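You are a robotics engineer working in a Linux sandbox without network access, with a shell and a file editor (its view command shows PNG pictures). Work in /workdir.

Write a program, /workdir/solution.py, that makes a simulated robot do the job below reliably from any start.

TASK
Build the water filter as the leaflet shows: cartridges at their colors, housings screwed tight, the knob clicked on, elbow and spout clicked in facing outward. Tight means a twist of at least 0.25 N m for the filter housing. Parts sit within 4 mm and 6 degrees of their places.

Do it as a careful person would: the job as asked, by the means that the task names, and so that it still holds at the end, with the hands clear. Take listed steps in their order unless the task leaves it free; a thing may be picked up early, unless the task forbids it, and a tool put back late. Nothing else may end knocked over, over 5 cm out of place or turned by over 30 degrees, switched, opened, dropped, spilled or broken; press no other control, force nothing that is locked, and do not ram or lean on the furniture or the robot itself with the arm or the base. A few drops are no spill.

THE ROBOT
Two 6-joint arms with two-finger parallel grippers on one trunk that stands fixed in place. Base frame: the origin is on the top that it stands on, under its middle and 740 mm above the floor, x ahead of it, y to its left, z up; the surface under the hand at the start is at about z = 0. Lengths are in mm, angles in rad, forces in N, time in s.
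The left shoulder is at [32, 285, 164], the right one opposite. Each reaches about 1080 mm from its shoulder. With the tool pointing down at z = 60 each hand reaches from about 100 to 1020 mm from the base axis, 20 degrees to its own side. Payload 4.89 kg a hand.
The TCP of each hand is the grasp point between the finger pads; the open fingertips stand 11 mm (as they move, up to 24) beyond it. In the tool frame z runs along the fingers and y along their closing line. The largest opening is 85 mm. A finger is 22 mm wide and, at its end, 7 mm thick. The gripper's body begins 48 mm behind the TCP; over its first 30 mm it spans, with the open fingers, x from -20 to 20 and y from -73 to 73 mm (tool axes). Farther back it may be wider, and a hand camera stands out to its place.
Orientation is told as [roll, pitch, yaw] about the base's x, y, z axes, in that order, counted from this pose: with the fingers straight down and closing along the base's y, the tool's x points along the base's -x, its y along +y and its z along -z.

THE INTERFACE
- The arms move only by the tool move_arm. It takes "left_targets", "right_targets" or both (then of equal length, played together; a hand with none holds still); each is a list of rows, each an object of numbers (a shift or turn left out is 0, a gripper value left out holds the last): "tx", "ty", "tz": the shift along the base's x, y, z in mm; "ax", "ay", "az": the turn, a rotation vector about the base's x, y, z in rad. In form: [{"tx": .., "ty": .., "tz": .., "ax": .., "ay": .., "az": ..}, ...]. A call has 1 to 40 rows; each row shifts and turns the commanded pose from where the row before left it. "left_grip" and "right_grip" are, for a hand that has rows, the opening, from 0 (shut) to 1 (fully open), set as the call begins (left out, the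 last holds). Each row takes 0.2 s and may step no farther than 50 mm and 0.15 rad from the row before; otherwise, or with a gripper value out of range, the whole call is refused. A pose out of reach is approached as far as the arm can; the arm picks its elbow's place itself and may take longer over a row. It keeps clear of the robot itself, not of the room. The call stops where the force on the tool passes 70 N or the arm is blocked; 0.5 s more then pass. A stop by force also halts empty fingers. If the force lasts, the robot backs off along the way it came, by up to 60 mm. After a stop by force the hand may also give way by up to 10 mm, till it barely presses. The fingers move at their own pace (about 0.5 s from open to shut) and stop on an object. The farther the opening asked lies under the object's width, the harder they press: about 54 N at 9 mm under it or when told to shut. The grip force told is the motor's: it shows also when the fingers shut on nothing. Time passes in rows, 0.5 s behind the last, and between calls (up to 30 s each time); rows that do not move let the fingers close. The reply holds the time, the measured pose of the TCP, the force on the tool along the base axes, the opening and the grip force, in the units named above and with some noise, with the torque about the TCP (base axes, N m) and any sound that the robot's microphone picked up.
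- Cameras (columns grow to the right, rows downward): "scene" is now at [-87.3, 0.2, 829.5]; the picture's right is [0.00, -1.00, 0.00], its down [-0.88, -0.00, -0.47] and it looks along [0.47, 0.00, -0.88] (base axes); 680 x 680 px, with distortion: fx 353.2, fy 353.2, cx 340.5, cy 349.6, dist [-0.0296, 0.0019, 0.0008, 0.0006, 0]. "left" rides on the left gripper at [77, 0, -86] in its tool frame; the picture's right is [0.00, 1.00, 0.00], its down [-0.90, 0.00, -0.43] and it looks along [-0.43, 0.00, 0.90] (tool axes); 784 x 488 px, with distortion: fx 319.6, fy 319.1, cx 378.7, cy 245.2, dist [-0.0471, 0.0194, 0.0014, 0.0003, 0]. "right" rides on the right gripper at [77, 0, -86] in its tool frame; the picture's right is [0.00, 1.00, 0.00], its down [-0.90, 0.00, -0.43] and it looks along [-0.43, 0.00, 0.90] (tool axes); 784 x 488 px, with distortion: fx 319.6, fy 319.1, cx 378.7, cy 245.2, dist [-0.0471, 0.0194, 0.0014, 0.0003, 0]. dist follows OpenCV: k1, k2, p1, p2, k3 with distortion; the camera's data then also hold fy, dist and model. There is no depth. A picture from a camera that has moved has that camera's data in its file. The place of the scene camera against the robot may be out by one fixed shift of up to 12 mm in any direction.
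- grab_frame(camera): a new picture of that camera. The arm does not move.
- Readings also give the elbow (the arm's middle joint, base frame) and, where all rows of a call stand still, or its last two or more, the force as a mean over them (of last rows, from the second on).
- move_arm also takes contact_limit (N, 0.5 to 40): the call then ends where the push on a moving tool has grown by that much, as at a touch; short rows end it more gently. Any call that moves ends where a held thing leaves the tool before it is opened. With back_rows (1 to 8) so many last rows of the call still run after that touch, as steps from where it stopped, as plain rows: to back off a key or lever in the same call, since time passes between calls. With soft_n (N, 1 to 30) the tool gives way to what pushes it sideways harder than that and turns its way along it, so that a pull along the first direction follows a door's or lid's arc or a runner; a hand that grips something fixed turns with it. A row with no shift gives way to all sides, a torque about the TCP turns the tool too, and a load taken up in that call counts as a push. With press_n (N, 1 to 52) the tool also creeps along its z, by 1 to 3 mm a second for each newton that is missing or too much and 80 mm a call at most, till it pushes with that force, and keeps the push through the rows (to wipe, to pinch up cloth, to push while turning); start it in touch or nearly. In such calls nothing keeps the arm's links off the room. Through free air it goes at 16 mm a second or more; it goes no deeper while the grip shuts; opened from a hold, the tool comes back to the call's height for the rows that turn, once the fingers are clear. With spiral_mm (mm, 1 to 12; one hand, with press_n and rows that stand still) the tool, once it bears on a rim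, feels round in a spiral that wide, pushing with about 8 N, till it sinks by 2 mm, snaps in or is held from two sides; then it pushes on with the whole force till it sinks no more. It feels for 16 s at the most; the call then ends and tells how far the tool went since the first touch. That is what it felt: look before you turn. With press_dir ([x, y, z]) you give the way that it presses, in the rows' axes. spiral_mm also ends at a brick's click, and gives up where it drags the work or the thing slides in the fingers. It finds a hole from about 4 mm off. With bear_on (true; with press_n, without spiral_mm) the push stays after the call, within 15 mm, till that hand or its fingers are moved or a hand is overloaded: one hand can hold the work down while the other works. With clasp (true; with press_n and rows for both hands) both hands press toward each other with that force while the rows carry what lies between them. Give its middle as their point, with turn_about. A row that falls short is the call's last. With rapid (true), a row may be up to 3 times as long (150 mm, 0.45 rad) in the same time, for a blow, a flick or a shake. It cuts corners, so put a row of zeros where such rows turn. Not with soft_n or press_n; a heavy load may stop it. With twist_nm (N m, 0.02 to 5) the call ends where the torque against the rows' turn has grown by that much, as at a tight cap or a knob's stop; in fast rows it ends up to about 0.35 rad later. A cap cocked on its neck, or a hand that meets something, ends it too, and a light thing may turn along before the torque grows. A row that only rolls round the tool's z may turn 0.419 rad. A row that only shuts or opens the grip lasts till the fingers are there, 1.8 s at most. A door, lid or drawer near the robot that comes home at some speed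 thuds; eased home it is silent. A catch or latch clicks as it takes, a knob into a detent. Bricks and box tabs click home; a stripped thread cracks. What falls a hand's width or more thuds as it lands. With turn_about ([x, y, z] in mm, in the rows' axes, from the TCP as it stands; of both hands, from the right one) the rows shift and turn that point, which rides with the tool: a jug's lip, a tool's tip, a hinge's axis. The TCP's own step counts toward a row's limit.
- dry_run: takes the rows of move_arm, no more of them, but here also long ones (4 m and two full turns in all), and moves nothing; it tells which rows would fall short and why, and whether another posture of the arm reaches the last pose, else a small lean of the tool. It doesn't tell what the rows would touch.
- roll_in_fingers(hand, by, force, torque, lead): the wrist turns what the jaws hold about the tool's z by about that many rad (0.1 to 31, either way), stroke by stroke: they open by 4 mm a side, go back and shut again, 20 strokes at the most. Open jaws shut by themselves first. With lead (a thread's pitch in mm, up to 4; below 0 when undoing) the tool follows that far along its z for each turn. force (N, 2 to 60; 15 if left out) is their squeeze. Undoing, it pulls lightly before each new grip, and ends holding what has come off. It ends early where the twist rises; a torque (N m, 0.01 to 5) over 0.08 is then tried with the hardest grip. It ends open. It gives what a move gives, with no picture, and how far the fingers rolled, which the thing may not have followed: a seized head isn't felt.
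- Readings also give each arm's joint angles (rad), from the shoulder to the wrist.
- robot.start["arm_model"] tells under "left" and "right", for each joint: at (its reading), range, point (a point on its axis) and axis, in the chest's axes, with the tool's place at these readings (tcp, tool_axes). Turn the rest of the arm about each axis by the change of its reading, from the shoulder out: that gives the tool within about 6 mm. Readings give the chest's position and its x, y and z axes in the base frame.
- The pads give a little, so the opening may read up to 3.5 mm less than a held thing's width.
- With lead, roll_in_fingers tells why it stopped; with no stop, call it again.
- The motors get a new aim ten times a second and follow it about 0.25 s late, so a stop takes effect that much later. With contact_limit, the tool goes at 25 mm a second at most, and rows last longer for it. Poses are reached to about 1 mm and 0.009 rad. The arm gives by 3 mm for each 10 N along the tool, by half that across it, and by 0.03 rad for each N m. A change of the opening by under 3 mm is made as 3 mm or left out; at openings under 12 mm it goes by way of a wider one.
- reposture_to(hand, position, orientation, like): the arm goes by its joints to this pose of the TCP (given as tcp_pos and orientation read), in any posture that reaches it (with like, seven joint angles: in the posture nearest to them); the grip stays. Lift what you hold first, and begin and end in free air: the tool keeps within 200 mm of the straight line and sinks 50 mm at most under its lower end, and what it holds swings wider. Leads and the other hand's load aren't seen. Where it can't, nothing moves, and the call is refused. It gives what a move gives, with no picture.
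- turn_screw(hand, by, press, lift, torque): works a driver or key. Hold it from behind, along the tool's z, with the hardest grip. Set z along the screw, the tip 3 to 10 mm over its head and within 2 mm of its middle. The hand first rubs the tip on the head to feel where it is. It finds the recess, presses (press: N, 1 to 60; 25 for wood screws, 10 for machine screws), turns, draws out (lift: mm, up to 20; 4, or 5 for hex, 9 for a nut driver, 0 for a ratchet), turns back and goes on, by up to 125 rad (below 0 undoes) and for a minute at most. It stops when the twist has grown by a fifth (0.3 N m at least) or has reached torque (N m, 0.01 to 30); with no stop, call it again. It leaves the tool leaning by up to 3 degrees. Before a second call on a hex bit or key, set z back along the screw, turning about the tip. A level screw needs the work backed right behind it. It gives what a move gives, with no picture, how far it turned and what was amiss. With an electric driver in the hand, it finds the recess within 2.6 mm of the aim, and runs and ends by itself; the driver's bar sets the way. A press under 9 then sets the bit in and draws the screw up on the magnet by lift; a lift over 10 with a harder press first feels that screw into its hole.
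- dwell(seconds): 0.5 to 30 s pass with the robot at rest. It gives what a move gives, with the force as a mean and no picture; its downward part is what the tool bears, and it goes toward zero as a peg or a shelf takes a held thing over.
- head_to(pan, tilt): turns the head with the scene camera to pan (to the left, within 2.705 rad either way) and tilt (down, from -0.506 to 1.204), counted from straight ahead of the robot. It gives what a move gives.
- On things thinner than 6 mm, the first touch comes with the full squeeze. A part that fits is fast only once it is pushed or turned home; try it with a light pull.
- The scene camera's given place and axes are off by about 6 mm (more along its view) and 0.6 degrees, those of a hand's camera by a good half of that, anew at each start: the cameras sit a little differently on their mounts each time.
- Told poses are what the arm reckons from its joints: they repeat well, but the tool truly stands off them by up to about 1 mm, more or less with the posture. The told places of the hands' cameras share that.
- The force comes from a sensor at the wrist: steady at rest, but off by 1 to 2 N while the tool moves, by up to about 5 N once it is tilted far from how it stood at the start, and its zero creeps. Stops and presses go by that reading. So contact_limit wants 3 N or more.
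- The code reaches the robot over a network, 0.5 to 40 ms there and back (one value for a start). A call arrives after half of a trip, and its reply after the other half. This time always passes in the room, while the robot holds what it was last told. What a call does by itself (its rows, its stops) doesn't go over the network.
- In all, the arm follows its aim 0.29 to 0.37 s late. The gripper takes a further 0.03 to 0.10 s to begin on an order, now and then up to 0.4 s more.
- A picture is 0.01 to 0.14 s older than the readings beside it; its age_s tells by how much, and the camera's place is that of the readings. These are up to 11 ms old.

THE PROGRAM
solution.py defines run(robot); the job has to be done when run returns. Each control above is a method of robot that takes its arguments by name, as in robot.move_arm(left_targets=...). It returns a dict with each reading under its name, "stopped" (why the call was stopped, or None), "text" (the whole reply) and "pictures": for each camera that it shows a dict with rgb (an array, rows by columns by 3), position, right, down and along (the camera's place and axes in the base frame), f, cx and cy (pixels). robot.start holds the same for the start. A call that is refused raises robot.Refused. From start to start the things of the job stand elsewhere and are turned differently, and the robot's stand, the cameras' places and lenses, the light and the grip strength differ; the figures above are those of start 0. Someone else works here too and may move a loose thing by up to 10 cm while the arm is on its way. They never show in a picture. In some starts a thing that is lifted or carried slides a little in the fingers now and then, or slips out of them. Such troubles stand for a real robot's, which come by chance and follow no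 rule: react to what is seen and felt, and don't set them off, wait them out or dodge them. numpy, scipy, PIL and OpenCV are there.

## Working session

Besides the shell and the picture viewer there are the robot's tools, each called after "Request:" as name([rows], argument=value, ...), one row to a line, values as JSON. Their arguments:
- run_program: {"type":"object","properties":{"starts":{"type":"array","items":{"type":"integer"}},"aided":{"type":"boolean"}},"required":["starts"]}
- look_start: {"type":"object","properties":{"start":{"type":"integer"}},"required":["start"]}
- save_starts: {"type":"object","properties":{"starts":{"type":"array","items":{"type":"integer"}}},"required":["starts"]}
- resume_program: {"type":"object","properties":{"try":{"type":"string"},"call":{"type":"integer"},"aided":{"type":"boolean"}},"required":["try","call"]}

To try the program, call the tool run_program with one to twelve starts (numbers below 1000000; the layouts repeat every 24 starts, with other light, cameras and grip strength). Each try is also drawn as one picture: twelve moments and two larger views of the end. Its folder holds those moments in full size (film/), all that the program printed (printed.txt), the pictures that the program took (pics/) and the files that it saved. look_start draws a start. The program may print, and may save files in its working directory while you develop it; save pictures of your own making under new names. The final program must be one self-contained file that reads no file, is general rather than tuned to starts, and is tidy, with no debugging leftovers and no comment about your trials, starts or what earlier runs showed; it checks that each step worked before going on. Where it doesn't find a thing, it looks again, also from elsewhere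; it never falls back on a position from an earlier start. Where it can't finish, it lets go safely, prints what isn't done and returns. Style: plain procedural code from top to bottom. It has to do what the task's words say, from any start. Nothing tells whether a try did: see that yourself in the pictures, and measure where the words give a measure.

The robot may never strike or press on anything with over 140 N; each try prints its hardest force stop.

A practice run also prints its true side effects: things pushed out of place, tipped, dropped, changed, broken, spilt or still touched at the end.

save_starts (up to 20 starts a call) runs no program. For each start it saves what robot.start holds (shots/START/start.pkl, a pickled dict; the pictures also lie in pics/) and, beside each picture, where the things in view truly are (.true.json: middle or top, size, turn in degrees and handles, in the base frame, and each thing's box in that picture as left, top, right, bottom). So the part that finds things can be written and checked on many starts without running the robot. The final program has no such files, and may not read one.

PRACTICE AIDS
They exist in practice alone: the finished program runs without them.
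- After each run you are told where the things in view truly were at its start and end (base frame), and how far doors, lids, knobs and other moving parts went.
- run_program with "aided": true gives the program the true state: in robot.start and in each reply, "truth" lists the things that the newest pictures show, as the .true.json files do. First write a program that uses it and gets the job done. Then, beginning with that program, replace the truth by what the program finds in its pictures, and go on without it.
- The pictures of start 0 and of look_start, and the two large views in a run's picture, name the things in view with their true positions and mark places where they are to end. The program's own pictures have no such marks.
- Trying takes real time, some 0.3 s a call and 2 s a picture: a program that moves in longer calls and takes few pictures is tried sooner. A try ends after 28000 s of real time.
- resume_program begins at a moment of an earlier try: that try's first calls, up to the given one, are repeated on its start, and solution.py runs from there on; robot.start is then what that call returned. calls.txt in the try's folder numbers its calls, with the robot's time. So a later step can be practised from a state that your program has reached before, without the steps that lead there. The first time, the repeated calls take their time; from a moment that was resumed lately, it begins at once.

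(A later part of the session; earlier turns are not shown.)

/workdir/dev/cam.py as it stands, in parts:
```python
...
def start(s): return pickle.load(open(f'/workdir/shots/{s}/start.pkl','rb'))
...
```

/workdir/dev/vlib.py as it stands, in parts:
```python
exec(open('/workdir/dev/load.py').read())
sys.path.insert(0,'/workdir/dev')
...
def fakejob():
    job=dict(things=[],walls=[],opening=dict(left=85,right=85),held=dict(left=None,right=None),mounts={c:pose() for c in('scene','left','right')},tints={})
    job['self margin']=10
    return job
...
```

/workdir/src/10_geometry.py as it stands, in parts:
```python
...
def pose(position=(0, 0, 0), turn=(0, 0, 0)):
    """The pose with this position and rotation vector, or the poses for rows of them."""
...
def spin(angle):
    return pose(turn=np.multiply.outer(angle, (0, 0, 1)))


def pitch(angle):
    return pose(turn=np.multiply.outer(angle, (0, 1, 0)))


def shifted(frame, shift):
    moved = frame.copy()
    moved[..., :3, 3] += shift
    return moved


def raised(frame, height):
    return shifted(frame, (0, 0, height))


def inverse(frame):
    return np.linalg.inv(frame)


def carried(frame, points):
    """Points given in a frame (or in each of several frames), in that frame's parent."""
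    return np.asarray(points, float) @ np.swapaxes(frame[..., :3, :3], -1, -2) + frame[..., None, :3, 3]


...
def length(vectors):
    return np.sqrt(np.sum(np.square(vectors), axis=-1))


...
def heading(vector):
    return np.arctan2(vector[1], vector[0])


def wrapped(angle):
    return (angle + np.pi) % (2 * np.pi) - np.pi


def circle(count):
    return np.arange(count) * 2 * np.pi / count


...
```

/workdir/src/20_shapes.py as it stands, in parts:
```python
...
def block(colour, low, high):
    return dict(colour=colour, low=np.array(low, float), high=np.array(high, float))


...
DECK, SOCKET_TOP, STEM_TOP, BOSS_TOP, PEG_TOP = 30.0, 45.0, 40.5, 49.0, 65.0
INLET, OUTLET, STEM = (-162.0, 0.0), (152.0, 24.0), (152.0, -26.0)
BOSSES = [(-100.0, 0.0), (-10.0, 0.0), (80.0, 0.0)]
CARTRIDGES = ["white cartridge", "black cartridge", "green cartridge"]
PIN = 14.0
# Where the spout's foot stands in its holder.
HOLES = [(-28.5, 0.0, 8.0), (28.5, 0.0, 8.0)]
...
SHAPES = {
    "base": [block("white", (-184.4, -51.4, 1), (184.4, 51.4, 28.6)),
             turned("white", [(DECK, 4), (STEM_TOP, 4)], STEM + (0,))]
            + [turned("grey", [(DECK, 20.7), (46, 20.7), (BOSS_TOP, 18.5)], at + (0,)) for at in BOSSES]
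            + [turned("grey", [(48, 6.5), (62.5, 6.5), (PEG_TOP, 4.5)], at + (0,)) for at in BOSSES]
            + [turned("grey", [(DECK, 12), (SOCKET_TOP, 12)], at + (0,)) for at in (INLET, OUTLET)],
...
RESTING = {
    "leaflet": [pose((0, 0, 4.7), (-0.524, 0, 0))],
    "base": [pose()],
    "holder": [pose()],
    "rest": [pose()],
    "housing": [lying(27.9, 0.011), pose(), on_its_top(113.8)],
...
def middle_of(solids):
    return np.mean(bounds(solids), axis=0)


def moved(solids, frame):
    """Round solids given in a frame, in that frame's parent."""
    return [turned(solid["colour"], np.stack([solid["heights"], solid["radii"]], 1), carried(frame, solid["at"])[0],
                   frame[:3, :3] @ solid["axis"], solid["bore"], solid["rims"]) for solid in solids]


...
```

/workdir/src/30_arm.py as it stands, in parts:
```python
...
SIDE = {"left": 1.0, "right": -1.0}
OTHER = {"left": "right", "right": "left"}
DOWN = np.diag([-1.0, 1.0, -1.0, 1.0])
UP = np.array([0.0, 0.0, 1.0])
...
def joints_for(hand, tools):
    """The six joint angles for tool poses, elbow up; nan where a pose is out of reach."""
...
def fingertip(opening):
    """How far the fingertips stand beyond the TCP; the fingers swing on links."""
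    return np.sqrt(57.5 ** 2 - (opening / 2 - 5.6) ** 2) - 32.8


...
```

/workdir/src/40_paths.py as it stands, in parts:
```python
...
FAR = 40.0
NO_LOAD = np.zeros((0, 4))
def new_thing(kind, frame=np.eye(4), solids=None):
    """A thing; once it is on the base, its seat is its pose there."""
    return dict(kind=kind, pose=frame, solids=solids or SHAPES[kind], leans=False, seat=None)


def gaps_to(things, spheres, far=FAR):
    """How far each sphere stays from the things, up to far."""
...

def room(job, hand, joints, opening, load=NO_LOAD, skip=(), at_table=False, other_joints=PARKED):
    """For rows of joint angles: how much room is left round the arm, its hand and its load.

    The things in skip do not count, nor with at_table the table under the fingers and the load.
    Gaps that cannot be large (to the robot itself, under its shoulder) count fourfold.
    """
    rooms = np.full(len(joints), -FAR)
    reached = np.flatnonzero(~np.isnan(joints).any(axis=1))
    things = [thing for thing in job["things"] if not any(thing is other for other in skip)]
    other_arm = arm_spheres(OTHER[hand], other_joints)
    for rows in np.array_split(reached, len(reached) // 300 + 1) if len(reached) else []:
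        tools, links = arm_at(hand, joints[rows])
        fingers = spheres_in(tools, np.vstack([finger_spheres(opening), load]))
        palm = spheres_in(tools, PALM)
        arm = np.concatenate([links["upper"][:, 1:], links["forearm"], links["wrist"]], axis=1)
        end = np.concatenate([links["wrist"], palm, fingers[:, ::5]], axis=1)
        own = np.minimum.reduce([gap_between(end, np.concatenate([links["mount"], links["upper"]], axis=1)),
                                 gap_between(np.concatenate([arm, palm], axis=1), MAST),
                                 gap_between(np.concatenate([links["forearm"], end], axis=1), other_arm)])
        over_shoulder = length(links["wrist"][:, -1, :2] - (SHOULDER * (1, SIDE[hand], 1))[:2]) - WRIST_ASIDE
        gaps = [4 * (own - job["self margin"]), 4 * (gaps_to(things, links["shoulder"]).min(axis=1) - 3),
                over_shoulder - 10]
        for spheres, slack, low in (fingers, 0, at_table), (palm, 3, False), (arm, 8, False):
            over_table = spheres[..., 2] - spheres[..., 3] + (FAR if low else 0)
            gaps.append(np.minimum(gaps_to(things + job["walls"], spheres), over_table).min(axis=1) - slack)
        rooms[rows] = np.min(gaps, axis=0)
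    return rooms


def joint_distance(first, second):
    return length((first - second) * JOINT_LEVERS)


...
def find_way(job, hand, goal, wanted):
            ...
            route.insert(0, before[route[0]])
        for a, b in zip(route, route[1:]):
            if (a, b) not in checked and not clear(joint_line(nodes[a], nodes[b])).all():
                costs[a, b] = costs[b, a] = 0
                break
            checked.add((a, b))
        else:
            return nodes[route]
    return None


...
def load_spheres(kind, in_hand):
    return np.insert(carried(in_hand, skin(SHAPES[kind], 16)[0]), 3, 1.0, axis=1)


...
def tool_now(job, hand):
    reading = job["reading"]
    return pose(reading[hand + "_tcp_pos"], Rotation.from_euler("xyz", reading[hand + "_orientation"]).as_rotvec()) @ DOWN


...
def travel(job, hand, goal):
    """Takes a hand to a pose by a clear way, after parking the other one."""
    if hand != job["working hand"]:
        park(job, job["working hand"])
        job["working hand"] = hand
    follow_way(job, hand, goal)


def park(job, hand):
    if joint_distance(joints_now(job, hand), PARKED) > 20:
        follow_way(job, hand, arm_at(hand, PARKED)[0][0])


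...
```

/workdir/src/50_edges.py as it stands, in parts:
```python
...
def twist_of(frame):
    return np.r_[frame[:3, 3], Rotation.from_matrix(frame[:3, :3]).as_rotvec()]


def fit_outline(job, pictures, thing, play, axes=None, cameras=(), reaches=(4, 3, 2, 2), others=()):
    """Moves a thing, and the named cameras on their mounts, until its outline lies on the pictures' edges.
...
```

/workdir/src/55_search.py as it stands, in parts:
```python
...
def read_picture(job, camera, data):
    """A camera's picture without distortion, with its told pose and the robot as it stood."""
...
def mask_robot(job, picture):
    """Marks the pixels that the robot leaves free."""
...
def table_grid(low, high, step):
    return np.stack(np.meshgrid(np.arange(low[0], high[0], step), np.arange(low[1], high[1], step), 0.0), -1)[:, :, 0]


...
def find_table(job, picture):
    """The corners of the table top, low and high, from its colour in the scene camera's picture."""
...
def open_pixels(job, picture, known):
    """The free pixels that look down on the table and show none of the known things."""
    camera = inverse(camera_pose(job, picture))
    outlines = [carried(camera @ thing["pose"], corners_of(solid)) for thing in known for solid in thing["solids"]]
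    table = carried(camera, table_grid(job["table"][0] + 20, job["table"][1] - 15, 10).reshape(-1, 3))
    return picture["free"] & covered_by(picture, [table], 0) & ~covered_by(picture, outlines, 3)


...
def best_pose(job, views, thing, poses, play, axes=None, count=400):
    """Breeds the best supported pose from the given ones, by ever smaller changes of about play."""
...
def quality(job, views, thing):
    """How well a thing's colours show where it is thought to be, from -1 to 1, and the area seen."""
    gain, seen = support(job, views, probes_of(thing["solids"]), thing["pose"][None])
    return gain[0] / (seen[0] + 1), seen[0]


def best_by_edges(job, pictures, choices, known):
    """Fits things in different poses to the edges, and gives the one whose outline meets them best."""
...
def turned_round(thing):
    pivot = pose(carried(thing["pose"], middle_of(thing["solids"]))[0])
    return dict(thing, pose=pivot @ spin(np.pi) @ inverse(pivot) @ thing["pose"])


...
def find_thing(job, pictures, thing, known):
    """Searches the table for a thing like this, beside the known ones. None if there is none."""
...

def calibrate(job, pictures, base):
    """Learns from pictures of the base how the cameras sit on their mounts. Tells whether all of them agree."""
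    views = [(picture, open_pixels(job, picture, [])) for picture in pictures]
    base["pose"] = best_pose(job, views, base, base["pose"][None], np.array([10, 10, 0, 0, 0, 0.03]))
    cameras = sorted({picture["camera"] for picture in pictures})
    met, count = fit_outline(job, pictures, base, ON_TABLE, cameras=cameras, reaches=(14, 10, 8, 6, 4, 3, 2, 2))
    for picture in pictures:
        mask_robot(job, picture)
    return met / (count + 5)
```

View /workdir/view/a.png

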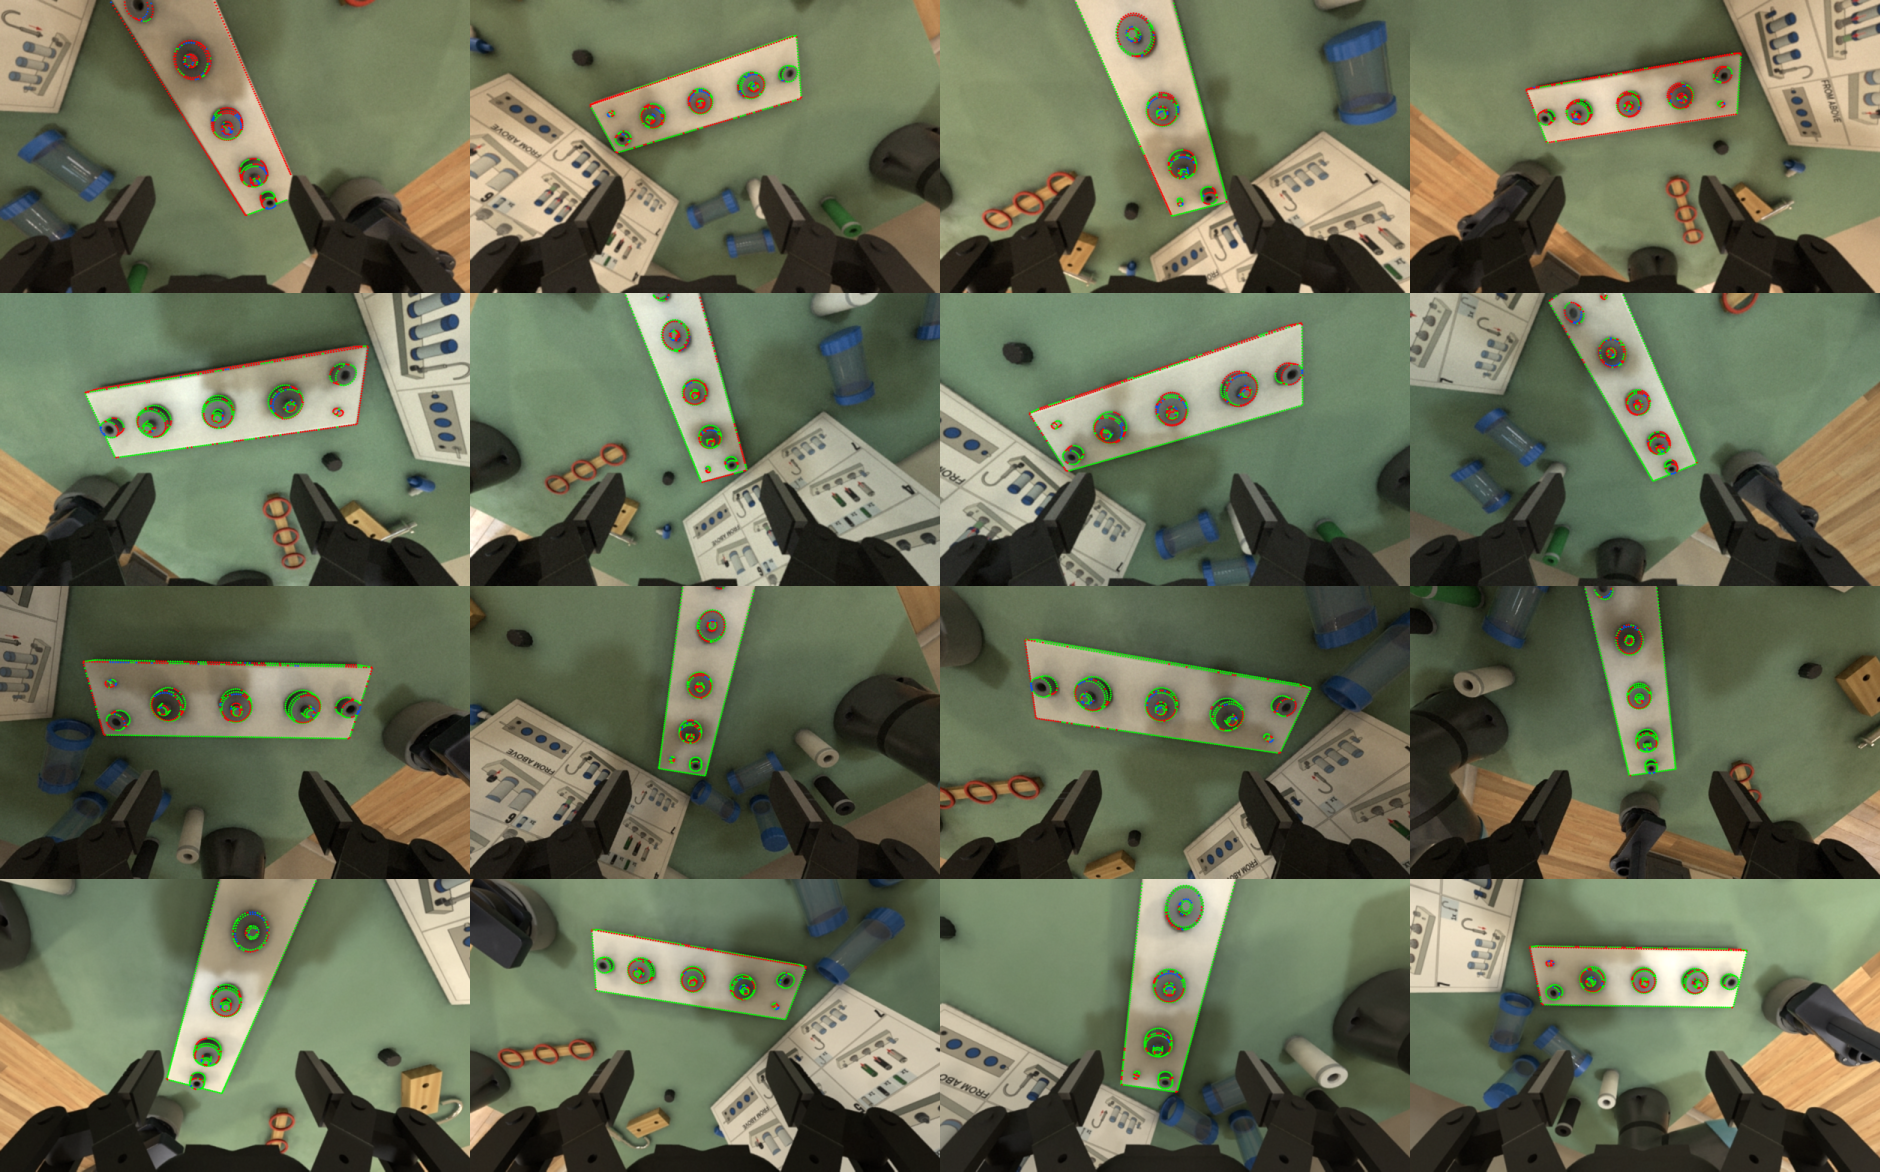

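```bash
cd /workdir
python3 - <<'E'
p='src/40_paths.py';s=open(p).read()
s=s.replace('''    """A thing; once it is on the base, its seat is its pose there."""
    return dict(kind=kind, pose=frame, solids=solids or SHAPES[kind], leans=False, seat=None)''','''    return dict(kind=kind, pose=frame, solids=solids or SHAPES[kind], leans=False)


def besides(things, thing):
    return [other for other in things if other is not thing]''')
open(p,'w').write(s)
p='src/10_geometry.py';s=open(p).read()
s=s.replace('''def inverse(frame):''','''def backed(tool, distance):
    """A tool pose drawn back along its fingers."""
    return shifted(tool, -distance * tool[..., :3, 2])


def levelled(frame, height):
    """The upright pose with a frame's place and heading, at a height."""
    return pose((*frame[:2, 3], height), (0, 0, heading(frame[:3, 0])))


def inverse(frame):''')
open(p,'w').write(s)
p='src/55_search.py';s=open(p).read()
s=s[:s.index('\n\ndef calibrate(')]
open(p,'w').write(s)
E
cat > src/60_looking.py <<'E'


# ---------------------------------------------------------------- looking round

# The loose things, the most striking ones first.
LOOSE = ["holder", "rest"] + 3 * ["housing"] + CARTRIDGES[::-1] + 3 * ["ring"] + ["elbow", "knob", "spout"]
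# Where things may stand that have not been found yet.
UNSEEN = new_thing("unseen", solids=[block("", (160, -700, 0), (800, 700, 120)), block("", (380, -700, 0), (800, 700, 175))])
# For the left hand: points on the table to look at, with the hand's heading; the right hand mirrors them.
SURVEY_VIEWS = [((240, 410), 1.57), ((500, 420), 0.4), ((420, 170), 0.0)]
SECOND_VIEWS = [((300, 540), 0.8), ((620, 380), -0.8), ((330, 270), -1.6), ((230, 30), 0.8)]
CALIBRATION_VIEWS = [(175, -2.2), (260, -0.8), (175, 0.8), (260, 2.2)]
BASE_PLAY = np.array([3, 3, 0.3, 0.001, 0.001, 0.02])
HELD_PLAY = np.array([0.3, 0.3, 0.3, 0.004, 0.004, 0.1])
SLID_PLAY = np.array([6, 0.3, 6, 0.004, 0.15, 0.004])


def take_picture(job, camera):
    return read_picture(job, camera, job["robot"].grab_frame(camera=camera)["pictures"][camera])


def look_down_at(job, hand, point, distance, yaw):
    """A list with one picture of a point, from about this far and with about this heading; empty if there is no way."""
    tools, costs = [], []
    leans = [(0, 0)] + list(itertools.product((0.25, 0.5), circle(8)))
    for (lean, way), turn, farther in itertools.product(leans, (0, -0.5, 0.5, -1, 1, -2, 2), (0, 60)):
        leaning = pose(point, lean * np.array([np.cos(way), np.sin(way), 0]))
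        tools.append(backed(leaning @ spin(yaw + turn) @ DOWN, distance + farther))
        costs.append(2 * lean + abs(turn) + farther / 100)
    rooms = room(job, hand, joints_for(hand, np.array(tools)), job["opening"][hand])
    best = np.argmin(np.array(costs) + 10 * (rooms < 15) + 10 * (rooms < 5))
    if rooms[best] < 5:
        return []
    travel(job, hand, tools[best])
    return [take_picture(job, hand)]


def look_over_table(job, views):
    """Pictures of the table from both hands. Each survey looks from other sides."""
    pictures, middle = [], np.mean(job["table"], axis=0)[1]
    for hand in job["working hand"], OTHER[job["working hand"]]:
        for (x, y), yaw in views:
            pictures += look_down_at(job, hand, (x, middle + SIDE[hand] * y, 0), 230, SIDE[hand] * (yaw - 0.9 * job["surveys"]))
    return pictures


def calibrate(job, scene):
    """Learns from pictures of the base how the cameras sit on their mounts. Gives the pictures."""
    base, pictures = job["base"], []
    for hand in job["working hand"], OTHER[job["working hand"]]:
        for distance, yaw in CALIBRATION_VIEWS:
            pictures += look_down_at(job, hand, base["pose"][:3, 3] + DECK * UP, distance, SIDE[hand] * yaw)
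    views = [(picture, open_pixels(job, picture, [])) for picture in pictures]
    base["pose"] = best_pose(job, views, base, base["pose"][None], np.array([10, 10, 0, 0, 0, 0.03]))
    job["mounts"] = {camera: pose() for camera in job["mounts"]}
    met, count = fit_outline(job, pictures, base, ON_TABLE, cameras=list(SIDE), reaches=(14, 10, 8, 6, 4, 3, 2, 2))
    log("cal", met / (count + 5))
    if len(pictures) < 6 or np.sum(met < 0.25 * count) > 1:
        raise RuntimeError("the pictures of the base disagree")
    fit_outline(job, [scene], base, ON_TABLE / 1e4, cameras=["scene"], reaches=(10, 8, 5, 3, 2, 2))
    job["calibrated"] = True
    return pictures


def find_all(job, pictures):
    """Finds the leaflet, the base and all that is not on it. Gives the kinds of the parts that it misses."""
    for picture in pictures:
        mask_robot(job, picture)
    known, missing, kinds = [], [], list(LOOSE)
    for kind, _ in job["parts"]:
        kinds.remove(kind)
    for wanted in [new_thing("leaflet"), job["base"]] + [new_thing(kind) for kind in kinds]:
        thing = find_thing(job, pictures, wanted, known)
        if thing is None:
            missing.append(wanted["kind"])
        elif thing["kind"] == "leaflet":
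            known += [thing, new_thing("prop", thing["pose"] @ inverse(RESTING["leaflet"][0]))]
        else:
            wanted.update(thing)
            known.append(wanted)
    job["things"] = known
    return missing


def set_walls(job, scene):
    """Measures the table; there may be walls close behind it and beside it."""
    job["table"] = low, high = find_table(job, scene)
    job["walls"] = [new_thing("walls", solids=[block("", (high[0] + 20, -2000, -100), (2000, 2000, 2000)),
                                               block("", (-500, high[1] + 90, -100), (2000, 2000, 2000)),
                                               block("", (-500, -2000, -100), (2000, low[1] - 90, 2000))])]


def survey(job):
    """Finds the things: first roughly with the scene camera, then with the hands' cameras."""
    job["things"] = besides(job["things"], UNSEEN) + [UNSEEN]
    for hand in sorted(SIDE, key=lambda hand: -SIDE[hand] * tool_now(job, hand)[1, 3]):
        park(job, hand)
    pictures = [take_picture(job, "scene")]
    set_walls(job, pictures[0])
    missing = find_all(job, pictures)
    for views in SURVEY_VIEWS, SECOND_VIEWS:
        job["things"].append(UNSEEN)
        pictures += look_over_table(job, views)
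        if not job["calibrated"] and "base" not in missing:
            pictures += calibrate(job, pictures[0])
            set_walls(job, pictures[0])
        missing = find_all(job, pictures)
        if job["calibrated"] and not missing:
            break
    job["surveys"] += 1
    log("survey", missing)
    if set(missing) - {"holder", "rest"} or not job["calibrated"]:
        raise RuntimeError("not found: " + ", ".join(missing))


def set_parts(job, parts):
    """Notes which parts are on the base, as pairs of a kind and a pose in the base's frame."""
    job["parts"] = parts
    job["base"]["solids"] = SHAPES["base"] + [solid for kind, seat in parts for solid in moved(SHAPES[kind], seat)]


def look(job, hand):
    """Pictures from a hand and from the scene camera. Follows the base in them, and finds it again if it was moved."""
    pictures = [take_picture(job, hand), take_picture(job, "scene")]
    base, held = job["base"], job["held"][hand]
    others = besides(job["things"], base)
    if held is not None:
        held["pose"] = tool_now(job, hand) @ held["in hand"]
        others.append(held)
    for _ in range(2):
        before = base["pose"] = levelled(base["pose"], 0)
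        met, count = fit_outline(job, pictures, base, BASE_PLAY, reaches=(6, 4, 2, 2), others=others)
        log("  base", met.round(), count, twist_of(inverse(before) @ base["pose"]) * (1, 1, 1, 1e3, 1e3, 1e3))
        if np.all(met >= 0.25 * (count - 40)):
            return pictures
        found = find_thing(job, pictures, base, others)
        if found is None:
            break
        base.update(found)
    raise RuntimeError("the base is not where it was")


def locate(job, pictures, thing):
    """Measures a loose thing closely, and makes sure that nothing else has left its place."""
    for other in job["things"]:
        if other["kind"] in LOOSE:
            others = besides(job["things"], other)
            views = [(picture, open_pixels(job, picture, others)) for picture in pictures]
            if other is thing:
                near = best_pose(job, views, thing, thing["pose"][None], np.array([5, 5, 0, 0, 0, 0.08]), count=150)
                best = best_by_edges(job, pictures, [dict(thing), dict(thing, pose=near)], others)
                if thing["kind"] == "housing":
                    best = best_by_edges(job, pictures, [best, turned_round(best)], others)
                thing.update(best)
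            share, seen = quality(job, views, other)
            if other is thing or share < 0.1:
                log("  locate", other["kind"], other is thing, round(share, 2), round(seen))
            if share < 0.05 if other is thing else share * seen < -0.2 * seen - 100:
                raise RuntimeError("the %s is not where it was" % other["kind"])


def locate_in_hand(job, hand, picture):
    """Measures how a part lies in the fingers, where it may have slid."""
    held, tool = job["held"][hand], tool_now(job, hand)
    kept, slid = dict(held), dict(held)
    slid["pose"] = best_pose(job, [(picture, picture["free"])], held, held["pose"][None], SLID_PLAY, tool, count=150)
    fit_outline(job, [picture], slid, SLID_PLAY, tool, reaches=(8, 5, 3), others=job["things"])
    shares = []
    for thing in kept, slid:
        axes = thing["pose"] @ pose(middle_of(thing["solids"]) * UP)
        met, count = fit_outline(job, [picture], thing, HELD_PLAY, axes, reaches=(6, 4, 2, 2), others=job["things"])[:, 0]
        shares.append(met / (count + 5))
    log("  held", np.array(shares), count, *[twist_of(inverse(held["pose"]) @ t["pose"]) * (1, 1, 1, 57, 57, 57) for t in (kept, slid)])
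    held["pose"] = (slid if shares[1] > shares[0] + 0.1 else kept)["pose"]
    held["in hand"] = inverse(tool) @ held["pose"]
E
cat > src/70_grasps.py <<'E'


# ---------------------------------------------------------------- choosing how to take a part and where to put it

def new_hold(point, width, opening, shut, leans=(0,), turns=None, aside=0.0):
    """A way to hold a part: the point of it between the pads, its width there, the openings before and while it is held,
    and the angles by which the tool may lean from its axis and stand round it (None: any)."""
    return dict(point=point, width=width, opening=opening, shut=shut, leans=leans, turns=turns, aside=aside)


LEANS = (0, 0.35, 0.6, 0.8, 1.0, 1.2, 2.35)
GRIPS = {"elbow": new_hold((8.8, 0, 33), 40, 58, 30, LEANS[2:], (np.pi / 2, -np.pi / 2)),
         "ring": new_hold((0, 0, 14), 7.3, 20, 0, aside=24.4),
         "housing": new_hold((0, 0, 102), 53.6, 72, 42, LEANS),
         "knob": new_hold((0, 0, 16.5), 26.8, 44, 16, LEANS),
         "spout": new_hold((0, 0, 55), 16.8, 34, 6, LEANS[3:6])}
GRIPS.update({kind: new_hold((0, 0, 76), 36.4, 54, 27, LEANS) for kind in CARTRIDGES})
# The holds from above on parts that stand on the base.
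TOP_GRIPS = {"elbow": new_hold((0, 0, 33), 22, 40, 12, turns=(0,)),
             "housing": new_hold((0, 0, 104), 53.6, 70, 46),
             "spout": new_hold((-3, 0, 106), 8, 28, 0, turns=(0,))}
# The heights over the table at which a part's foot first meets the base or what is on it, and at which it is let go.
SEATS = {"elbow": (SOCKET_TOP, 35.5), "ring": (PEG_TOP, 60.8), "housing": (140, 44.5),
         "knob": (STEM_TOP, 32.5), "spout": (SOCKET_TOP, 35.5)}
SEATS.update({kind: (PEG_TOP, 50) for kind in CARTRIDGES})
HOVER, STAND_OFF, LIFT = 8.0, 90.0, 35.0
LEAST_ROOM, GOOD_ROOM = 2.0, 7.0


def grasps(job, thing, hold):
    """The tool poses that take a thing by a hold, and how awkward each is."""
    frame, tip = thing["pose"], fingertip(hold["width"])
    turns = circle(16) - heading(frame[:3, 0]) if hold["turns"] is None else hold["turns"]
    if abs(frame[2, 2]) < 0.7:
        turns = [heading(frame[2, :3])]
    # A ring overhangs its rest, and is pinched where it lies on it.
    for rest in job["things"]:
        if (thing["kind"], rest["kind"]) == ("ring", "rest") and frame[2, 3] > 9 and not thing["leans"]:
            turns = heading(rest["pose"][:3, 1]) - heading(frame[:3, 0]) + circle(2)
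    turn, lean, flip = np.array(list(itertools.product(turns, hold["leans"], circle(2)))).T
    centred = frame @ pose(hold["point"]) @ spin(turn) @ pose((0, hold["aside"], 0))
    tools = backed(centred @ pitch(lean) @ DOWN @ spin(flip), tip - 13)

    # A thin part is held with the pads' lower corner right under it, just over the table.
    corners = carried(tools, [(-11, 0, tip), (11, 0, tip)])
    corner = corners[np.arange(len(tools)), np.argmin(corners[..., 2], axis=1)]
    too_low = (corner[:, 2] < 1.5) & (lean > 0)
    tools = shifted(tools, too_low[:, None] * (centred[:, :3, 3] * (1, 1, 0) + 1.5 * UP - corner))
    costs = 6 * (1 + tools[:, 2, 2]) + 2.5 * ((flip == 0) & (lean > 0.5))
    return tools[tools[:, 2, 2] < -0.33], costs[tools[:, 2, 2] < -0.33]


def room_along(job, hand, stations, opening, load=NO_LOAD, skip=()):
    """The least room on short ways. Each station holds one tool pose for each way."""
    joints = joints_for(hand, np.stack(stations, axis=1))
    smooth = np.all(np.abs(np.diff(joints, axis=1)) < 1.2, axis=(1, 2))
    rooms = np.full(len(joints), -FAR)
    rooms[smooth] = room(job, hand, joints[smooth].reshape(-1, 6), opening, load, skip, True).reshape(-1, len(stations)).min(axis=1)
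    return rooms


def room_to_take(job, hand, thing, tools, hold):
    """The room for coming to tool poses along the fingers, and for lifting from there."""
    if thing["kind"] == "ring":
        tools = backed(tools, 14)
    stations = [backed(tools, distance) for distance in (STAND_OFF, 55, 25, 0)] + [raised(tools, LIFT)]
    return room_along(job, hand, stations, hold["opening"])


def merit_of(rooms, costs):
    return np.where(rooms < LEAST_ROOM, -np.inf, np.minimum(rooms, GOOD_ROOM) + 0.05 * rooms - costs)


def seats_at(job, kind, site):
    """Where a part may be let go at a site on the base: its poses, their costs, and from how high it is lowered."""
    first_touch, height = SEATS[kind]
    turns = wrapped(circle(24))
    costs = np.zeros(len(turns))
    if kind in FACING:
        turns, costs = turns + FACING[kind], 0.8 * np.abs(turns)
    return dict(poses=job["base"]["pose"] @ pose(site + (height,)) @ spin(turns), costs=costs, rise=first_touch + HOVER - height)


def plan_place(job, hand, kind, in_hand, places):
    """The merit of the best of the places for a part that lies so in the hand, and its pose there."""
    tools, opening = places["poses"] @ inverse(in_hand), GRIPS[kind]["opening"]
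    load = load_spheres(kind, in_hand)
    # Only what stands out from a part's axis could meet its neighbours; a ring is let go close beside the peg.
    outer = load[length(carried(inverse(in_hand), load[:, :3])[:, :2]) > 30]
    skip = [job["base"]] if kind == "ring" else []
    rooms = room_along(job, hand, [tools], opening, outer, skip)
    fit = (rooms >= LEAST_ROOM) & (tools[:, 2, 2] < -0.33)
    leaving = [backed(tools[fit], distance) for distance in (30, 60, STAND_OFF)]
    coming = [raised(tools[fit], places["rise"] + height) for height in (0, LIFT)]
    rooms[~fit] = -FAR
    rooms[fit] = np.minimum.reduce([rooms[fit], room_along(job, hand, [tools[fit]] + leaving, opening, skip=skip),
                                    room_along(job, hand, coming, opening, load, skip) + 4])
    merits = merit_of(rooms, places["costs"] + 6 * (1 + tools[:, 2, 2]))
    return merits.max(), places["poses"][np.argmax(merits)]


def plan_pick(job, things, places):
    """The hand, the one of the things and the tool pose that bring it best to one of the places; or None."""
    options = []
    for hand, thing in itertools.product(SIDE, things):
        hold = GRIPS[thing["kind"]]
        tools, costs = grasps(job, thing, hold)
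        merits = merit_of(room_to_take(job, hand, thing, tools, hold), costs - SIDE[hand] * thing["pose"][1, 3] / 400)
        options += [(merit, hand, thing, tool) for merit, tool in zip(merits, tools) if merit > -np.inf]
    best, plan, weighed = -np.inf, None, {}
    for merit, hand, thing, tool in sorted(options, key=lambda option: -option[0]):
        if merit + GOOD_ROOM + 1 < best:
            break
        in_hand = inverse(tool) @ thing["pose"]
        alike = hand, *in_hand[:3, 2].round(1), *in_hand[:3, 3].round(-1), *in_hand[:3, 0].round(1) * (thing["kind"] in FACING)
        if alike not in weighed:
            weighed[alike] = plan_place(job, hand, thing["kind"], in_hand, places)[0]
        if merit + weighed[alike] > best:
            best, plan = merit + weighed[alike], (hand, thing, tool)
    return plan


def free_places(job, kind, ways):
    """Poses in which a part could rest on clear spots of the table."""
    spots = table_grid((200, -440), (560, 441), 20).reshape(-1, 3)
    clearance = gaps_to(job["things"], np.insert(spots + 15 * UP, 3, 0, axis=1), far=130.0)
    merits, poses = clearance - 0.08 * length(spots - (380, 0, 0)), []
    for _ in range(3):
        spot = spots[np.argmax(merits)]
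        merits[length(spots - spot) < 150] = -np.inf
        for way in ways:
            poses += list(pose(spot) @ spin(circle(8)) @ shifted(way, carried(way, middle_of(SHAPES[kind]))[0] * (-1, -1, 0)))
    return dict(poses=np.array(poses), costs=np.zeros(len(poses)), rise=20.0)
E
python3 - <<'E'
p='/workdir/src/20_shapes.py';s=open(p).read()
s=s.replace('''PIN = 14.0
''','''FACING = {"elbow": np.pi, "spout": 0.0}
PIN = 14.0
''')
open(p,'w').write(s)
p='/workdir/dev/load.py';s=open(p).read()
open(p,'w').write(s+"def log(*a): pass\n")
E
cat > dev/p1.py <<'E'
exec(open('/workdir/dev/vlib.py').read())
R=pickle.load(open('/workdir/data/found.pkl','rb'))
def setup(s):
    job=fakejob();job['mounts'],K,job['table']=R[s];job['things']=[dict(k,solids=SHAPES[k['kind']]) for k in K];job['base']=job['things'][1];set_parts(job,[])
    low,high=job['table']
    job["walls"] = [new_thing("walls", solids=[block("", (high[0] + 20, -2000, -100), (2000, 2000, 2000)),block("", (-500, high[1] + 90, -100), (2000, 2000, 2000)),block("", (-500, -2000, -100), (2000, low[1] - 90, 2000))])]
    return job
SEQ=[('elbow',INLET)]+[('ring',b) for b in BOSSES]+list(zip(CARTRIDGES,BOSSES))+[('housing',b) for b in BOSSES]+[('knob',STEM),('spout',OUTLET)]
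FINAL={'elbow':32,'ring':30,'housing':35,'knob':30,'spout':32}
def one(s):
    job=setup(s);out=[];t0=time.time()
    for k,site in SEQ:
        th=[t for t in job['things'] if t['kind']==k];pl=seats_at(job,k,site);plan=plan_pick(job,th,pl)
        if plan is None:
            best=max((room_to_take(job,h,t,grasps(job,t,GRIPS[k])[0],GRIPS[k]).max(),h) for h in SIDE for t in th)
            out.append('**%s NONE pick %.0f %s**'%(k[:3],*best));t=th[0]
        else:
            h,t,tool=plan;ih=inverse(tool)@t['pose'];m,seat=plan_place(job,h,k,ih,pl);r=room_to_take(job,h,t,tool[None],GRIPS[k])[0]
            out.append('%s%s%d%s/%.0f/%.0f'%(k[:2],h[0].upper(),round(np.degrees(np.arccos(np.clip(-ih[2,2],-1,1)))),'t' if ih[0,2]>.1 else '',r,m))
        job['things']=besides(job['things'],t);set_parts(job,job['parts']+[(k,pose(site+(FINAL.get(k,50),))@spin(FACING.get(k,0)))])
    return '%d %.0fs '%(s,time.time()-t0)+' '.join(out)
if __name__=='__main__':
    import multiprocessing as mp
    with mp.Pool(2) as pool:
        for txt in pool.imap(one,list(map(int,sys.argv[1:])) or range(24)): print(txt,flush=True)
E
OMP_NUM_THREADS=1 python3 dev/p1.py
```

```text
0 2s elL46/9/5 riR0/13/9 riR0/13/9 riR0/13/9 whL0/8/8 blL20t/9/7 grL20/9/7 hoL46/9/6 **hou NONE pick 1 right** **hou NONE pick 1 left** knR0/9/7 **spo NONE pick -1 right**
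1 3s **elb NONE pick 9 right** riR0/13/9 riR0/13/9 riR0/13/9 whL0/8/8 blL20t/9/7 grL0/9/8 hoL0/9/8 hoR69/9/4 hoL46/9/6 knR0/9/7 **spo NONE pick -5 right**
2 2s **elb NONE pick 6 right** riL0/13/9 riL0/13/9 riL0/13/9 whL34/9/7 blL20/9/7 grL0/9/8 hoL0/9/8 hoL69/9/4 hoL69/9/4 knR20t/9/7 spR69/8/2
3 3s elR57/9/4 riR0/13/9 riL0/13/9 riL0/13/9 whL0/8/8 blL34/9/7 grL0/8/8 hoL46/9/6 hoL57/9/5 **hou NONE pick 1 right** knR0/9/7 spR46/8/6
4 2s elR46/9/6 riL0/13/9 riL0/13/9 **rin NONE pick -40 right** whL0/8/8 blL20/9/7 grL0/8/8 hoL69/8/4 hoL69/9/4 **hou NONE pick 1 right** knR20t/9/7 **spo NONE pick -11 right**
5 2s elR46/9/5 riR0/13/9 riR0/13/9 riL0/13/9 whL20/9/7 blL0/8/8 grL0/8/8 hoR0/9/8 **hou NONE pick 1 right** **hou NONE pick 1 right** knR0/9/7 spR69/8/1
6 2s **elb NONE pick 9 right** riR0/13/9 riL0/13/9 **rin NONE pick -40 right** whL0/8/8 blL20t/9/7 grL0/8/8 hoL46/9/6 hoR57/9/5 **hou NONE pick -7 right** knL20t/9/7 **spo NONE pick -40 right**
7 3s **elb NONE pick 9 right** riL0/13/9 riL0/13/9 **rin NONE pick -40 right** whR0/8/8 blR0/8/8 grL20t/9/7 hoL46/9/6 **hou NONE pick 1 left** hoL46/9/6 knR20t/9/7 spR46/8/6
8 3s elR57/9/5 riL0/13/9 **rin NONE pick -27 left** **rin NONE pick -40 right** whL0/8/8 blL34/9/7 grL0/8/8 hoL57/9/5 hoL57/9/5 hoL57/9/5 knR0/9/7 spR46/8/6
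9 3s elR46/9/6 riR0/13/9 riL0/13/9 riL0/13/9 whL0/8/8 blL0/8/8 grL20/9/7 hoL0/9/8 hoL57/9/5 hoL69/9/4 knR0/9/7 **spo NONE pick -40 right**
10 3s elR57/9/5 riL0/13/9 riL0/13/9 riL0/13/9 whR0/8/8 blL0/9/8 grL0/9/8 hoL0/9/8 hoL0/9/8 hoL57/9/5 knR20t/9/7 **spo NONE pick 0 right**
11 2s **elb NONE pick -11 left** riR0/13/9 riR0/13/9 riR0/13/9 whL20t/9/7 blL34/9/7 grL20/9/7 hoL0/9/8 hoL0/9/8 hoL57/9/5 knR0/9/7 **spo NONE pick -40 left**
12 2s **elb NONE pick -7 left** riR0/13/9 riL0/13/9 riL0/13/9 whR0/8/8 blL20/9/7 grL0/8/8 hoL0/9/8 hoL46/9/6 hoL57/9/5 knR0/9/7 **spo NONE pick 8 right**
13 3s elR57/9/4 riR0/13/9 riR0/13/9 riL0/13/9 whR0/9/8 blL20t/9/7 grL20/9/7 hoL46/8/6 hoL46/9/6 **hou NONE pick -1 left** knR20/9/7 **spo NONE pick 8 right**
14 2s **elb NONE pick 9 right** riR0/13/9 riR0/13/9 riL0/13/9 whL0/8/8 blL0/8/8 grL20/9/7 hoL0/9/8 hoL57/9/5 **hou NONE pick 1 left** knR20t/9/7 **spo NONE pick -7 right**
15 3s elL57/9/0 riL0/13/9 riL0/13/9 riL0/13/9 whL0/8/8 blL20t/9/7 grL20/9/7 hoL57/9/5 hoL57/9/5 hoR46/9/6 knR0/9/7 spR69/7/4
16 2s elR34/9/7 riR0/13/9 riL0/13/9 riL0/13/9 whL0/8/8 blL0/9/8 grL0/8/8 hoL69/9/4 hoL69/9/4 **hou NONE pick 1 left** knR0/9/7 **spo NONE pick -40 right**
17 3s elR46/8/5 riR0/13/9 riL0/13/9 riL0/13/9 whL0/8/8 blL0/9/8 grL0/9/8 hoL0/9/8 hoL46/9/6 hoL57/9/5 knR20t/9/7 spR57/8/5
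18 3s elR46/9/6 riR0/13/9 riR0/13/9 riL0/13/9 whL0/8/8 blL20t/9/7 grL34/9/7 hoL0/9/8 hoL57/9/5 hoL46/9/6 knL0/9/7 spR46/8/4
19 2s **elb NONE pick -4 right** riL0/13/9 riL0/13/9 riL0/13/9 whL0/8/8 blL0/8/8 grL34/9/7 hoL46/9/6 hoL69/9/4 hoR69/9/4 knR20/9/7 spL69/5/4
20 2s elR46/9/6 riL0/13/9 riL0/13/9 riL0/13/9 whL0/8/8 blL20t/9/7 grL20/9/7 hoL57/9/5 hoL69/8/4 **hou NONE pick 1 left** knR0/9/7 **spo NONE pick 8 right**
21 2s elR46/9/6 riL0/13/9 riL0/13/9 **rin NONE pick -40 right** whR0/8/8 blL20t/9/7 grR0/8/8 hoL57/9/5 hoL57/7/5 hoR69/9/4 knR0/9/7 **spo NONE pick -2 right**
22 2s elR69t/7/4 riL0/13/9 riL0/13/9 riL0/13/9 whL0/8/8 blL20/9/7 grL20/9/7 hoL57/9/5 hoL69/9/4 **hou NONE pick 1 left** knR20t/9/7 **spo NONE pick -40 left**
23 2s **elb NONE pick 9 left** riR0/13/9 riR0/13/9 riL0/13/9 whL0/9/8 blL46/9/6 grR0/8/8 hoL57/9/5 hoL69/9/4 **hou NONE pick 1 left** knR0/9/7 **spo NONE pick -38 right**
```

```bash
cd /workdir && cat > dev/p2.py <<'E'
exec(open('/workdir/dev/p1.py').read().split("def one")[0])
import inspect
src=open('/workdir/src/40_paths.py').read();src=src[src.index('def room('):src.index('def joint_distance')].replace('def room(','def why(').replace("rooms[rows] = np.min(gaps, axis=0)","return np.array(gaps)").replace("    return rooms","    return None")
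exec(src)
N=['own','shoulder','over','fing','palm','arm']
def explain(job,h,T,op,**kw):
    q=joints_for(h,T[None])
    if np.isnan(q).any(): return 'ik'
    g=why(job,h,q,op,at_table=True,**kw)[:,0];return '%s%.0f'%(N[np.argmin(g)],g.min())
if __name__=='__main__':
  for s in range(24):
    job=setup(s)
    for t in job['things']:
        if t['kind']=='ring':
            H=GRIPS['ring'];T=grasps(job,t,H)[0]
            if max(room_to_take(job,h,t,T,H).max() for h in SIDE)<2:
                print(s,t['pose'][:2,3],np.degrees(heading(T[0,:3,1])).round(),[[explain(job,h,backed(x,d),20) for x in T for d in(14,104)] for h in SIDE])
E
OMP_NUM_THREADS=1 python3 dev/p2.py
```

```text
4 [ 197.43 -421.03] 93.0 [['own-253', 'own-158', 'own-61', 'own-8', 'own-99', 'own-91', 'own-234', 'own-144'], ['ik', 'ik', 'ik', 'ik', 'ik', 'ik', 'ik', 'ik']]
6 [ 281.68 -460.84] 88.0 [['fing13', 'ik', 'fing13', 'ik', 'ik', 'ik', 'ik', 'ik'], ['ik', 'arm32', 'ik', 'arm32', 'ik', 'arm32', 'ik', 'arm32']]
7 [ 256.38 -518.72] 84.0 [['ik', 'ik', 'ik', 'ik', 'ik', 'ik', 'ik', 'ik'], ['ik', 'own12', 'ik', 'own12', 'ik', 'arm32', 'ik', 'arm32']]
8 [ 192.18 -368.99] 116.0 [['own-239', 'own-148', 'own-47', 'own4', 'own-27', 'own8', 'own-213', 'own-129'], ['ik', 'ik', 'ik', 'ik', 'ik', 'ik', 'ik', 'ik']]
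8 [ 228.75 -444.91] 116.0 [['own-126', 'own-59', 'own-45', 'own-31', 'ik', 'ik', 'ik', 'ik'], ['ik', 'own-322', 'ik', 'own-322', 'ik', 'own-143', 'ik', 'own-143']]
21 [ 235.54 -479.78] 88.0 [['own-85', 'ik', 'own-39', 'ik', 'ik', 'ik', 'ik', 'ik'], ['ik', 'own-197', 'ik', 'own-197', 'ik', 'own-57', 'ik', 'own-57']]
```

```bash
cd /workdir && cat > dev/p3.py <<'E'
exec(open('/workdir/dev/p2.py').read().split("if __name__")[0])
for s in range(24):
    job=setup(s)
    for t in job['things']:
        if t['kind']=='ring':
            H=GRIPS['ring'];T=grasps(job,t,H)[0]
            if max(room_to_take(job,h,t,T,H).max() for h in SIDE)<5:
                r=[]
                for lean in .1,.17,.26,.35,.52,.7:
                    U=np.concatenate([T@pose((0,0,24))@pitch(sg*lean)@pose((0,0,-24)) for sg in(1,-1)])
                    r.append([int(room_to_take(job,h,t,U,H).max()) for h in SIDE])
                print(s,t['pose'][:2,3],r)
E
OMP_NUM_THREADS=1 python3 dev/p3.py; python3 - <<'E'
import pickle
s=pickle.load(open('/workdir/shots/0/start.pkl','rb'))
for j in s['arm_model']['right']['joints'] if isinstance(s['arm_model']['right'],dict) and 'joints' in s['arm_model']['right'] else [s['arm_model']['right']]: print(j)
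E
```

```text
4 [ 197.43 -421.03] [[-7, -40], [11, -40], [9, -40], [8, 2], [5, 5], [-40, 2]]
6 [ 281.68 -460.84] [[-5, 12], [-40, 11], [-40, 9], [-40, 8], [-40, 5], [-40, 2]]
7 [ 256.38 -518.72] [[-40, 12], [-40, 11], [-40, 9], [-40, 8], [-40, 5], [-40, 2]]
8 [ 192.18 -368.99] [[12, -40], [11, -40], [9, -40], [8, 8], [5, 5], [2, 2]]
8 [ 228.75 -444.91] [[6, -40], [11, -40], [9, -40], [8, 8], [5, 5], [2, 2]]
21 [ 235.54 -479.78] [[-40, -40], [-40, -40], [-40, 9], [-40, 8], [-40, 5], [-40, 2]]
{'at': [-0.06597, 0.2433, 0.0, 1.41511, 1.65859, 1.57097, -0.06632], 'range': [[-2.96706, 2.96706], [-1.65806, 1.95477], [0.0, 0.0], [0.03491, 2.86234], [-1.15192, 4.76475], [-2.96706, 2.96706], [-3.05433, 3.05433]], 'point': [[60.0, -420.0, 0.0], [69.1, -282.3, 0.0], [69.1, -282.3, 0.0], [162.6, -419.8, 412.5], [552.3, -445.5, 378.2], [560.6, -318.8, 378.2], [660.4, -325.4, 278.3]], 'axis': [[0.0, 0.0, 1.0], [0.066, 0.9978, 0.0], [0.0, 0.0, 0.0], [0.066, 0.9978, 0.0], [-0.066, -0.9978, 0.0], [-0.9978, 0.066, -0.0003], [0.0003, -0.0002, -1.0]], 'slides': [False, False, False, False, False, False, False], 'tcp': [660.5, -325.4, 136.2], 'tool_axes': [[-1.0, -0.0002, -0.0003], [-0.0002, 1.0, -0.0002], [0.0003, -0.0002, -1.0]]}
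```

```bash
cd /workdir && python3 - <<'E'
p='src/70_grasps.py';s=open(p).read()
a=s.index('def new_hold');b=s.index('# The holds from above')
s=s[:a]+'''def new_hold(point, width, opening, shut, leans=(0,), turns=None):
    """A way to hold a part: the point of it between the pads, its width there, the openings before and while it is held,
    and the angles by which the tool may lean from its axis and stand round it (None: any)."""
    return dict(point=point, width=width, opening=opening, shut=shut, leans=leans, turns=turns)


LEANS = (0, 0.35, 0.6, 0.8, 1.0, 1.2, 1.4, 1.57, 1.8, 2.05, 2.35)
GRIPS = {"elbow": new_hold((8.8, 0, 33), 40, 58, 30, LEANS[2:], (np.pi / 2, -np.pi / 2)),
         "ring": new_hold((0, 0, 2.5), 7.3, 20, 0, (0, 0.17, -0.17, 0.27, -0.27, 0.37, -0.37)),
         "housing": new_hold((0, 0, 102), 53.6, 72, 42, LEANS),
         "knob": new_hold((0, 0, 16.5), 26.8, 44, 16, LEANS),
         "spout": new_hold((0, 0, 55), 16.8, 34, 6, LEANS[3:])}
GRIPS.update({kind: new_hold((0, 0, 76), 36.4, 54, 27, LEANS) for kind in CARTRIDGES})
'''+s[b:]
a=s.index('    # A ring overhangs');b=s.index('def room_along')
s=s[:a]+'''    # A ring overhangs its rest, and is pinched where it lies on it.
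    for rest in job["things"]:
        if (thing["kind"], rest["kind"]) == ("ring", "rest") and frame[2, 3] > 9 and not thing["leans"]:
            turns = heading(rest["pose"][:3, 1]) - heading(frame[:3, 0]) + circle(2)
    turn, lean, flip = np.array(list(itertools.product(turns, hold["leans"], circle(2)))).T
    centred = frame @ pose(hold["point"]) @ spin(turn)
    if thing["kind"] == "ring":
        # Its wall is pinched by the very tips; by their lower end if the tool leans.
        leaning = centred @ pose((0, RING_WALL, 0)) @ pitch(lean) @ pose(np.outer(np.sign(lean), (-7.5, 0, 0)))
        return backed(leaning @ DOWN @ spin(flip), tip - 1.5), 40 * np.abs(lean)
    tools = backed(centred @ pitch(lean) @ DOWN @ spin(flip), tip - 13)

    # A thin part is held with the pads' lower corner right under it, just over the table.
    corners = carried(tools, [(-11, 0, tip), (11, 0, tip)])
    corner = corners[np.arange(len(tools)), np.argmin(corners[..., 2], axis=1)]
    too_low = (corner[:, 2] < 1.5) & (lean > 0)
    tools = shifted(tools, too_low[:, None] * (centred[:, :3, 3] * (1, 1, 0) + 1.5 * UP - corner))
    costs = 6 * (1 + tools[:, 2, 2]) + 2.5 * ((flip == 0) & (lean > 0.5))
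    return tools[tools[:, 2, 2] < -0.33], costs[tools[:, 2, 2] < -0.33]


'''+s[b:]
s=s.replace("(tools[:, 2, 2] < -0.33)\n    leaving","(tools[:, 2, 2] < 0.1)\n    leaving")
s=s.replace("HOVER, STAND_OFF","RING_WALL = 24.4\nHOVER, STAND_OFF")
s=s.replace("tools = backed(tools, 14)","tools = backed(tools, 16)")
open(p,'w').write(s)
p='dev/p1.py';s=open(p).read()
s=s.replace("""*best));t=th[0]""","""*best));t=th[0]
            pl2=free_places(job,k,RESTING[k][:2]);ok=[plan_pick(job,[new_thing(k,p)],pl) is not None for p in pl2['poses']]
            pl2=dict(pl2,poses=pl2['poses'][ok],costs=pl2['costs'][ok]);p2=plan_pick(job,th,pl2) if any(ok) else None
            out.append('(%d spots, %s)'%(sum(ok),'ok' if p2 else 'FAIL'))
            if p2: t=p2[1]""")
s=s.replace("            out.append('%s%s%d%s/","            if m<3 or r<5: out.append('%s%s%d%s/")
open(p,'w').write(s)
E
OMP_NUM_THREADS=1 python3 dev/p1.py
```

```text
0 55s **hou NONE pick 9 left** (48 spots, ok) **hou NONE pick 9 right** (48 spots, ok) **spo NONE pick 3 right** (48 spots, ok)
1 38s **elb NONE pick 9 left** (30 spots, ok) **spo NONE pick -1 right** (48 spots, FAIL)
2 3s elL80t/6/-3 spR69/8/2
3 20s **hou NONE pick 9 left** (48 spots, ok)
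4 25s hoL80/9/3 **spo NONE pick 8 right** (48 spots, ok)
5 33s **hou NONE pick 6 right** (47 spots, ok) **hou NONE pick -40 right** (47 spots, FAIL) spR69/8/1
6 49s **elb NONE pick 9 right** (24 spots, ok) **hou NONE pick -7 right** (47 spots, FAIL) **spo NONE pick -29 right** (48 spots, FAIL)
7 9s **elb NONE pick 9 right** (20 spots, ok) hoR80/4/2
8 4s 
9 22s **spo NONE pick -8 right** (48 spots, FAIL)
10 22s **spo NONE pick 2 left** (42 spots, FAIL)
11 23s **elb NONE pick -8 left** (30 spots, FAIL) **spo NONE pick 8 right** (37 spots, ok)
12 18s **elb NONE pick -7 left** (42 spots, FAIL) spL90t/8/1
13 24s hoR90t/4/2 **spo NONE pick 8 right** (42 spots, ok)
14 33s **elb NONE pick 9 left** (44 spots, ok) hoL80/9/3 **spo NONE pick -2 right** (44 spots, FAIL)
15 4s elL57/9/0
16 47s **hou NONE pick 9 left** (48 spots, ok) **spo NONE pick -40 right** (48 spots, FAIL)
17 3s 
18 4s 
19 16s **elb NONE pick 1 right** (39 spots, FAIL) hoL80/9/3
20 20s hoL90t/9/2 **spo NONE pick 8 left** (29 spots, ok)
21 27s **spo NONE pick -0 right** (48 spots, FAIL)
22 22s hoL90t/9/2 **spo NONE pick 8 right** (48 spots, ok)
23 16s elL80t/7/-2 hoL80/9/3 **spo NONE pick 8 right** (22 spots, ok)
```

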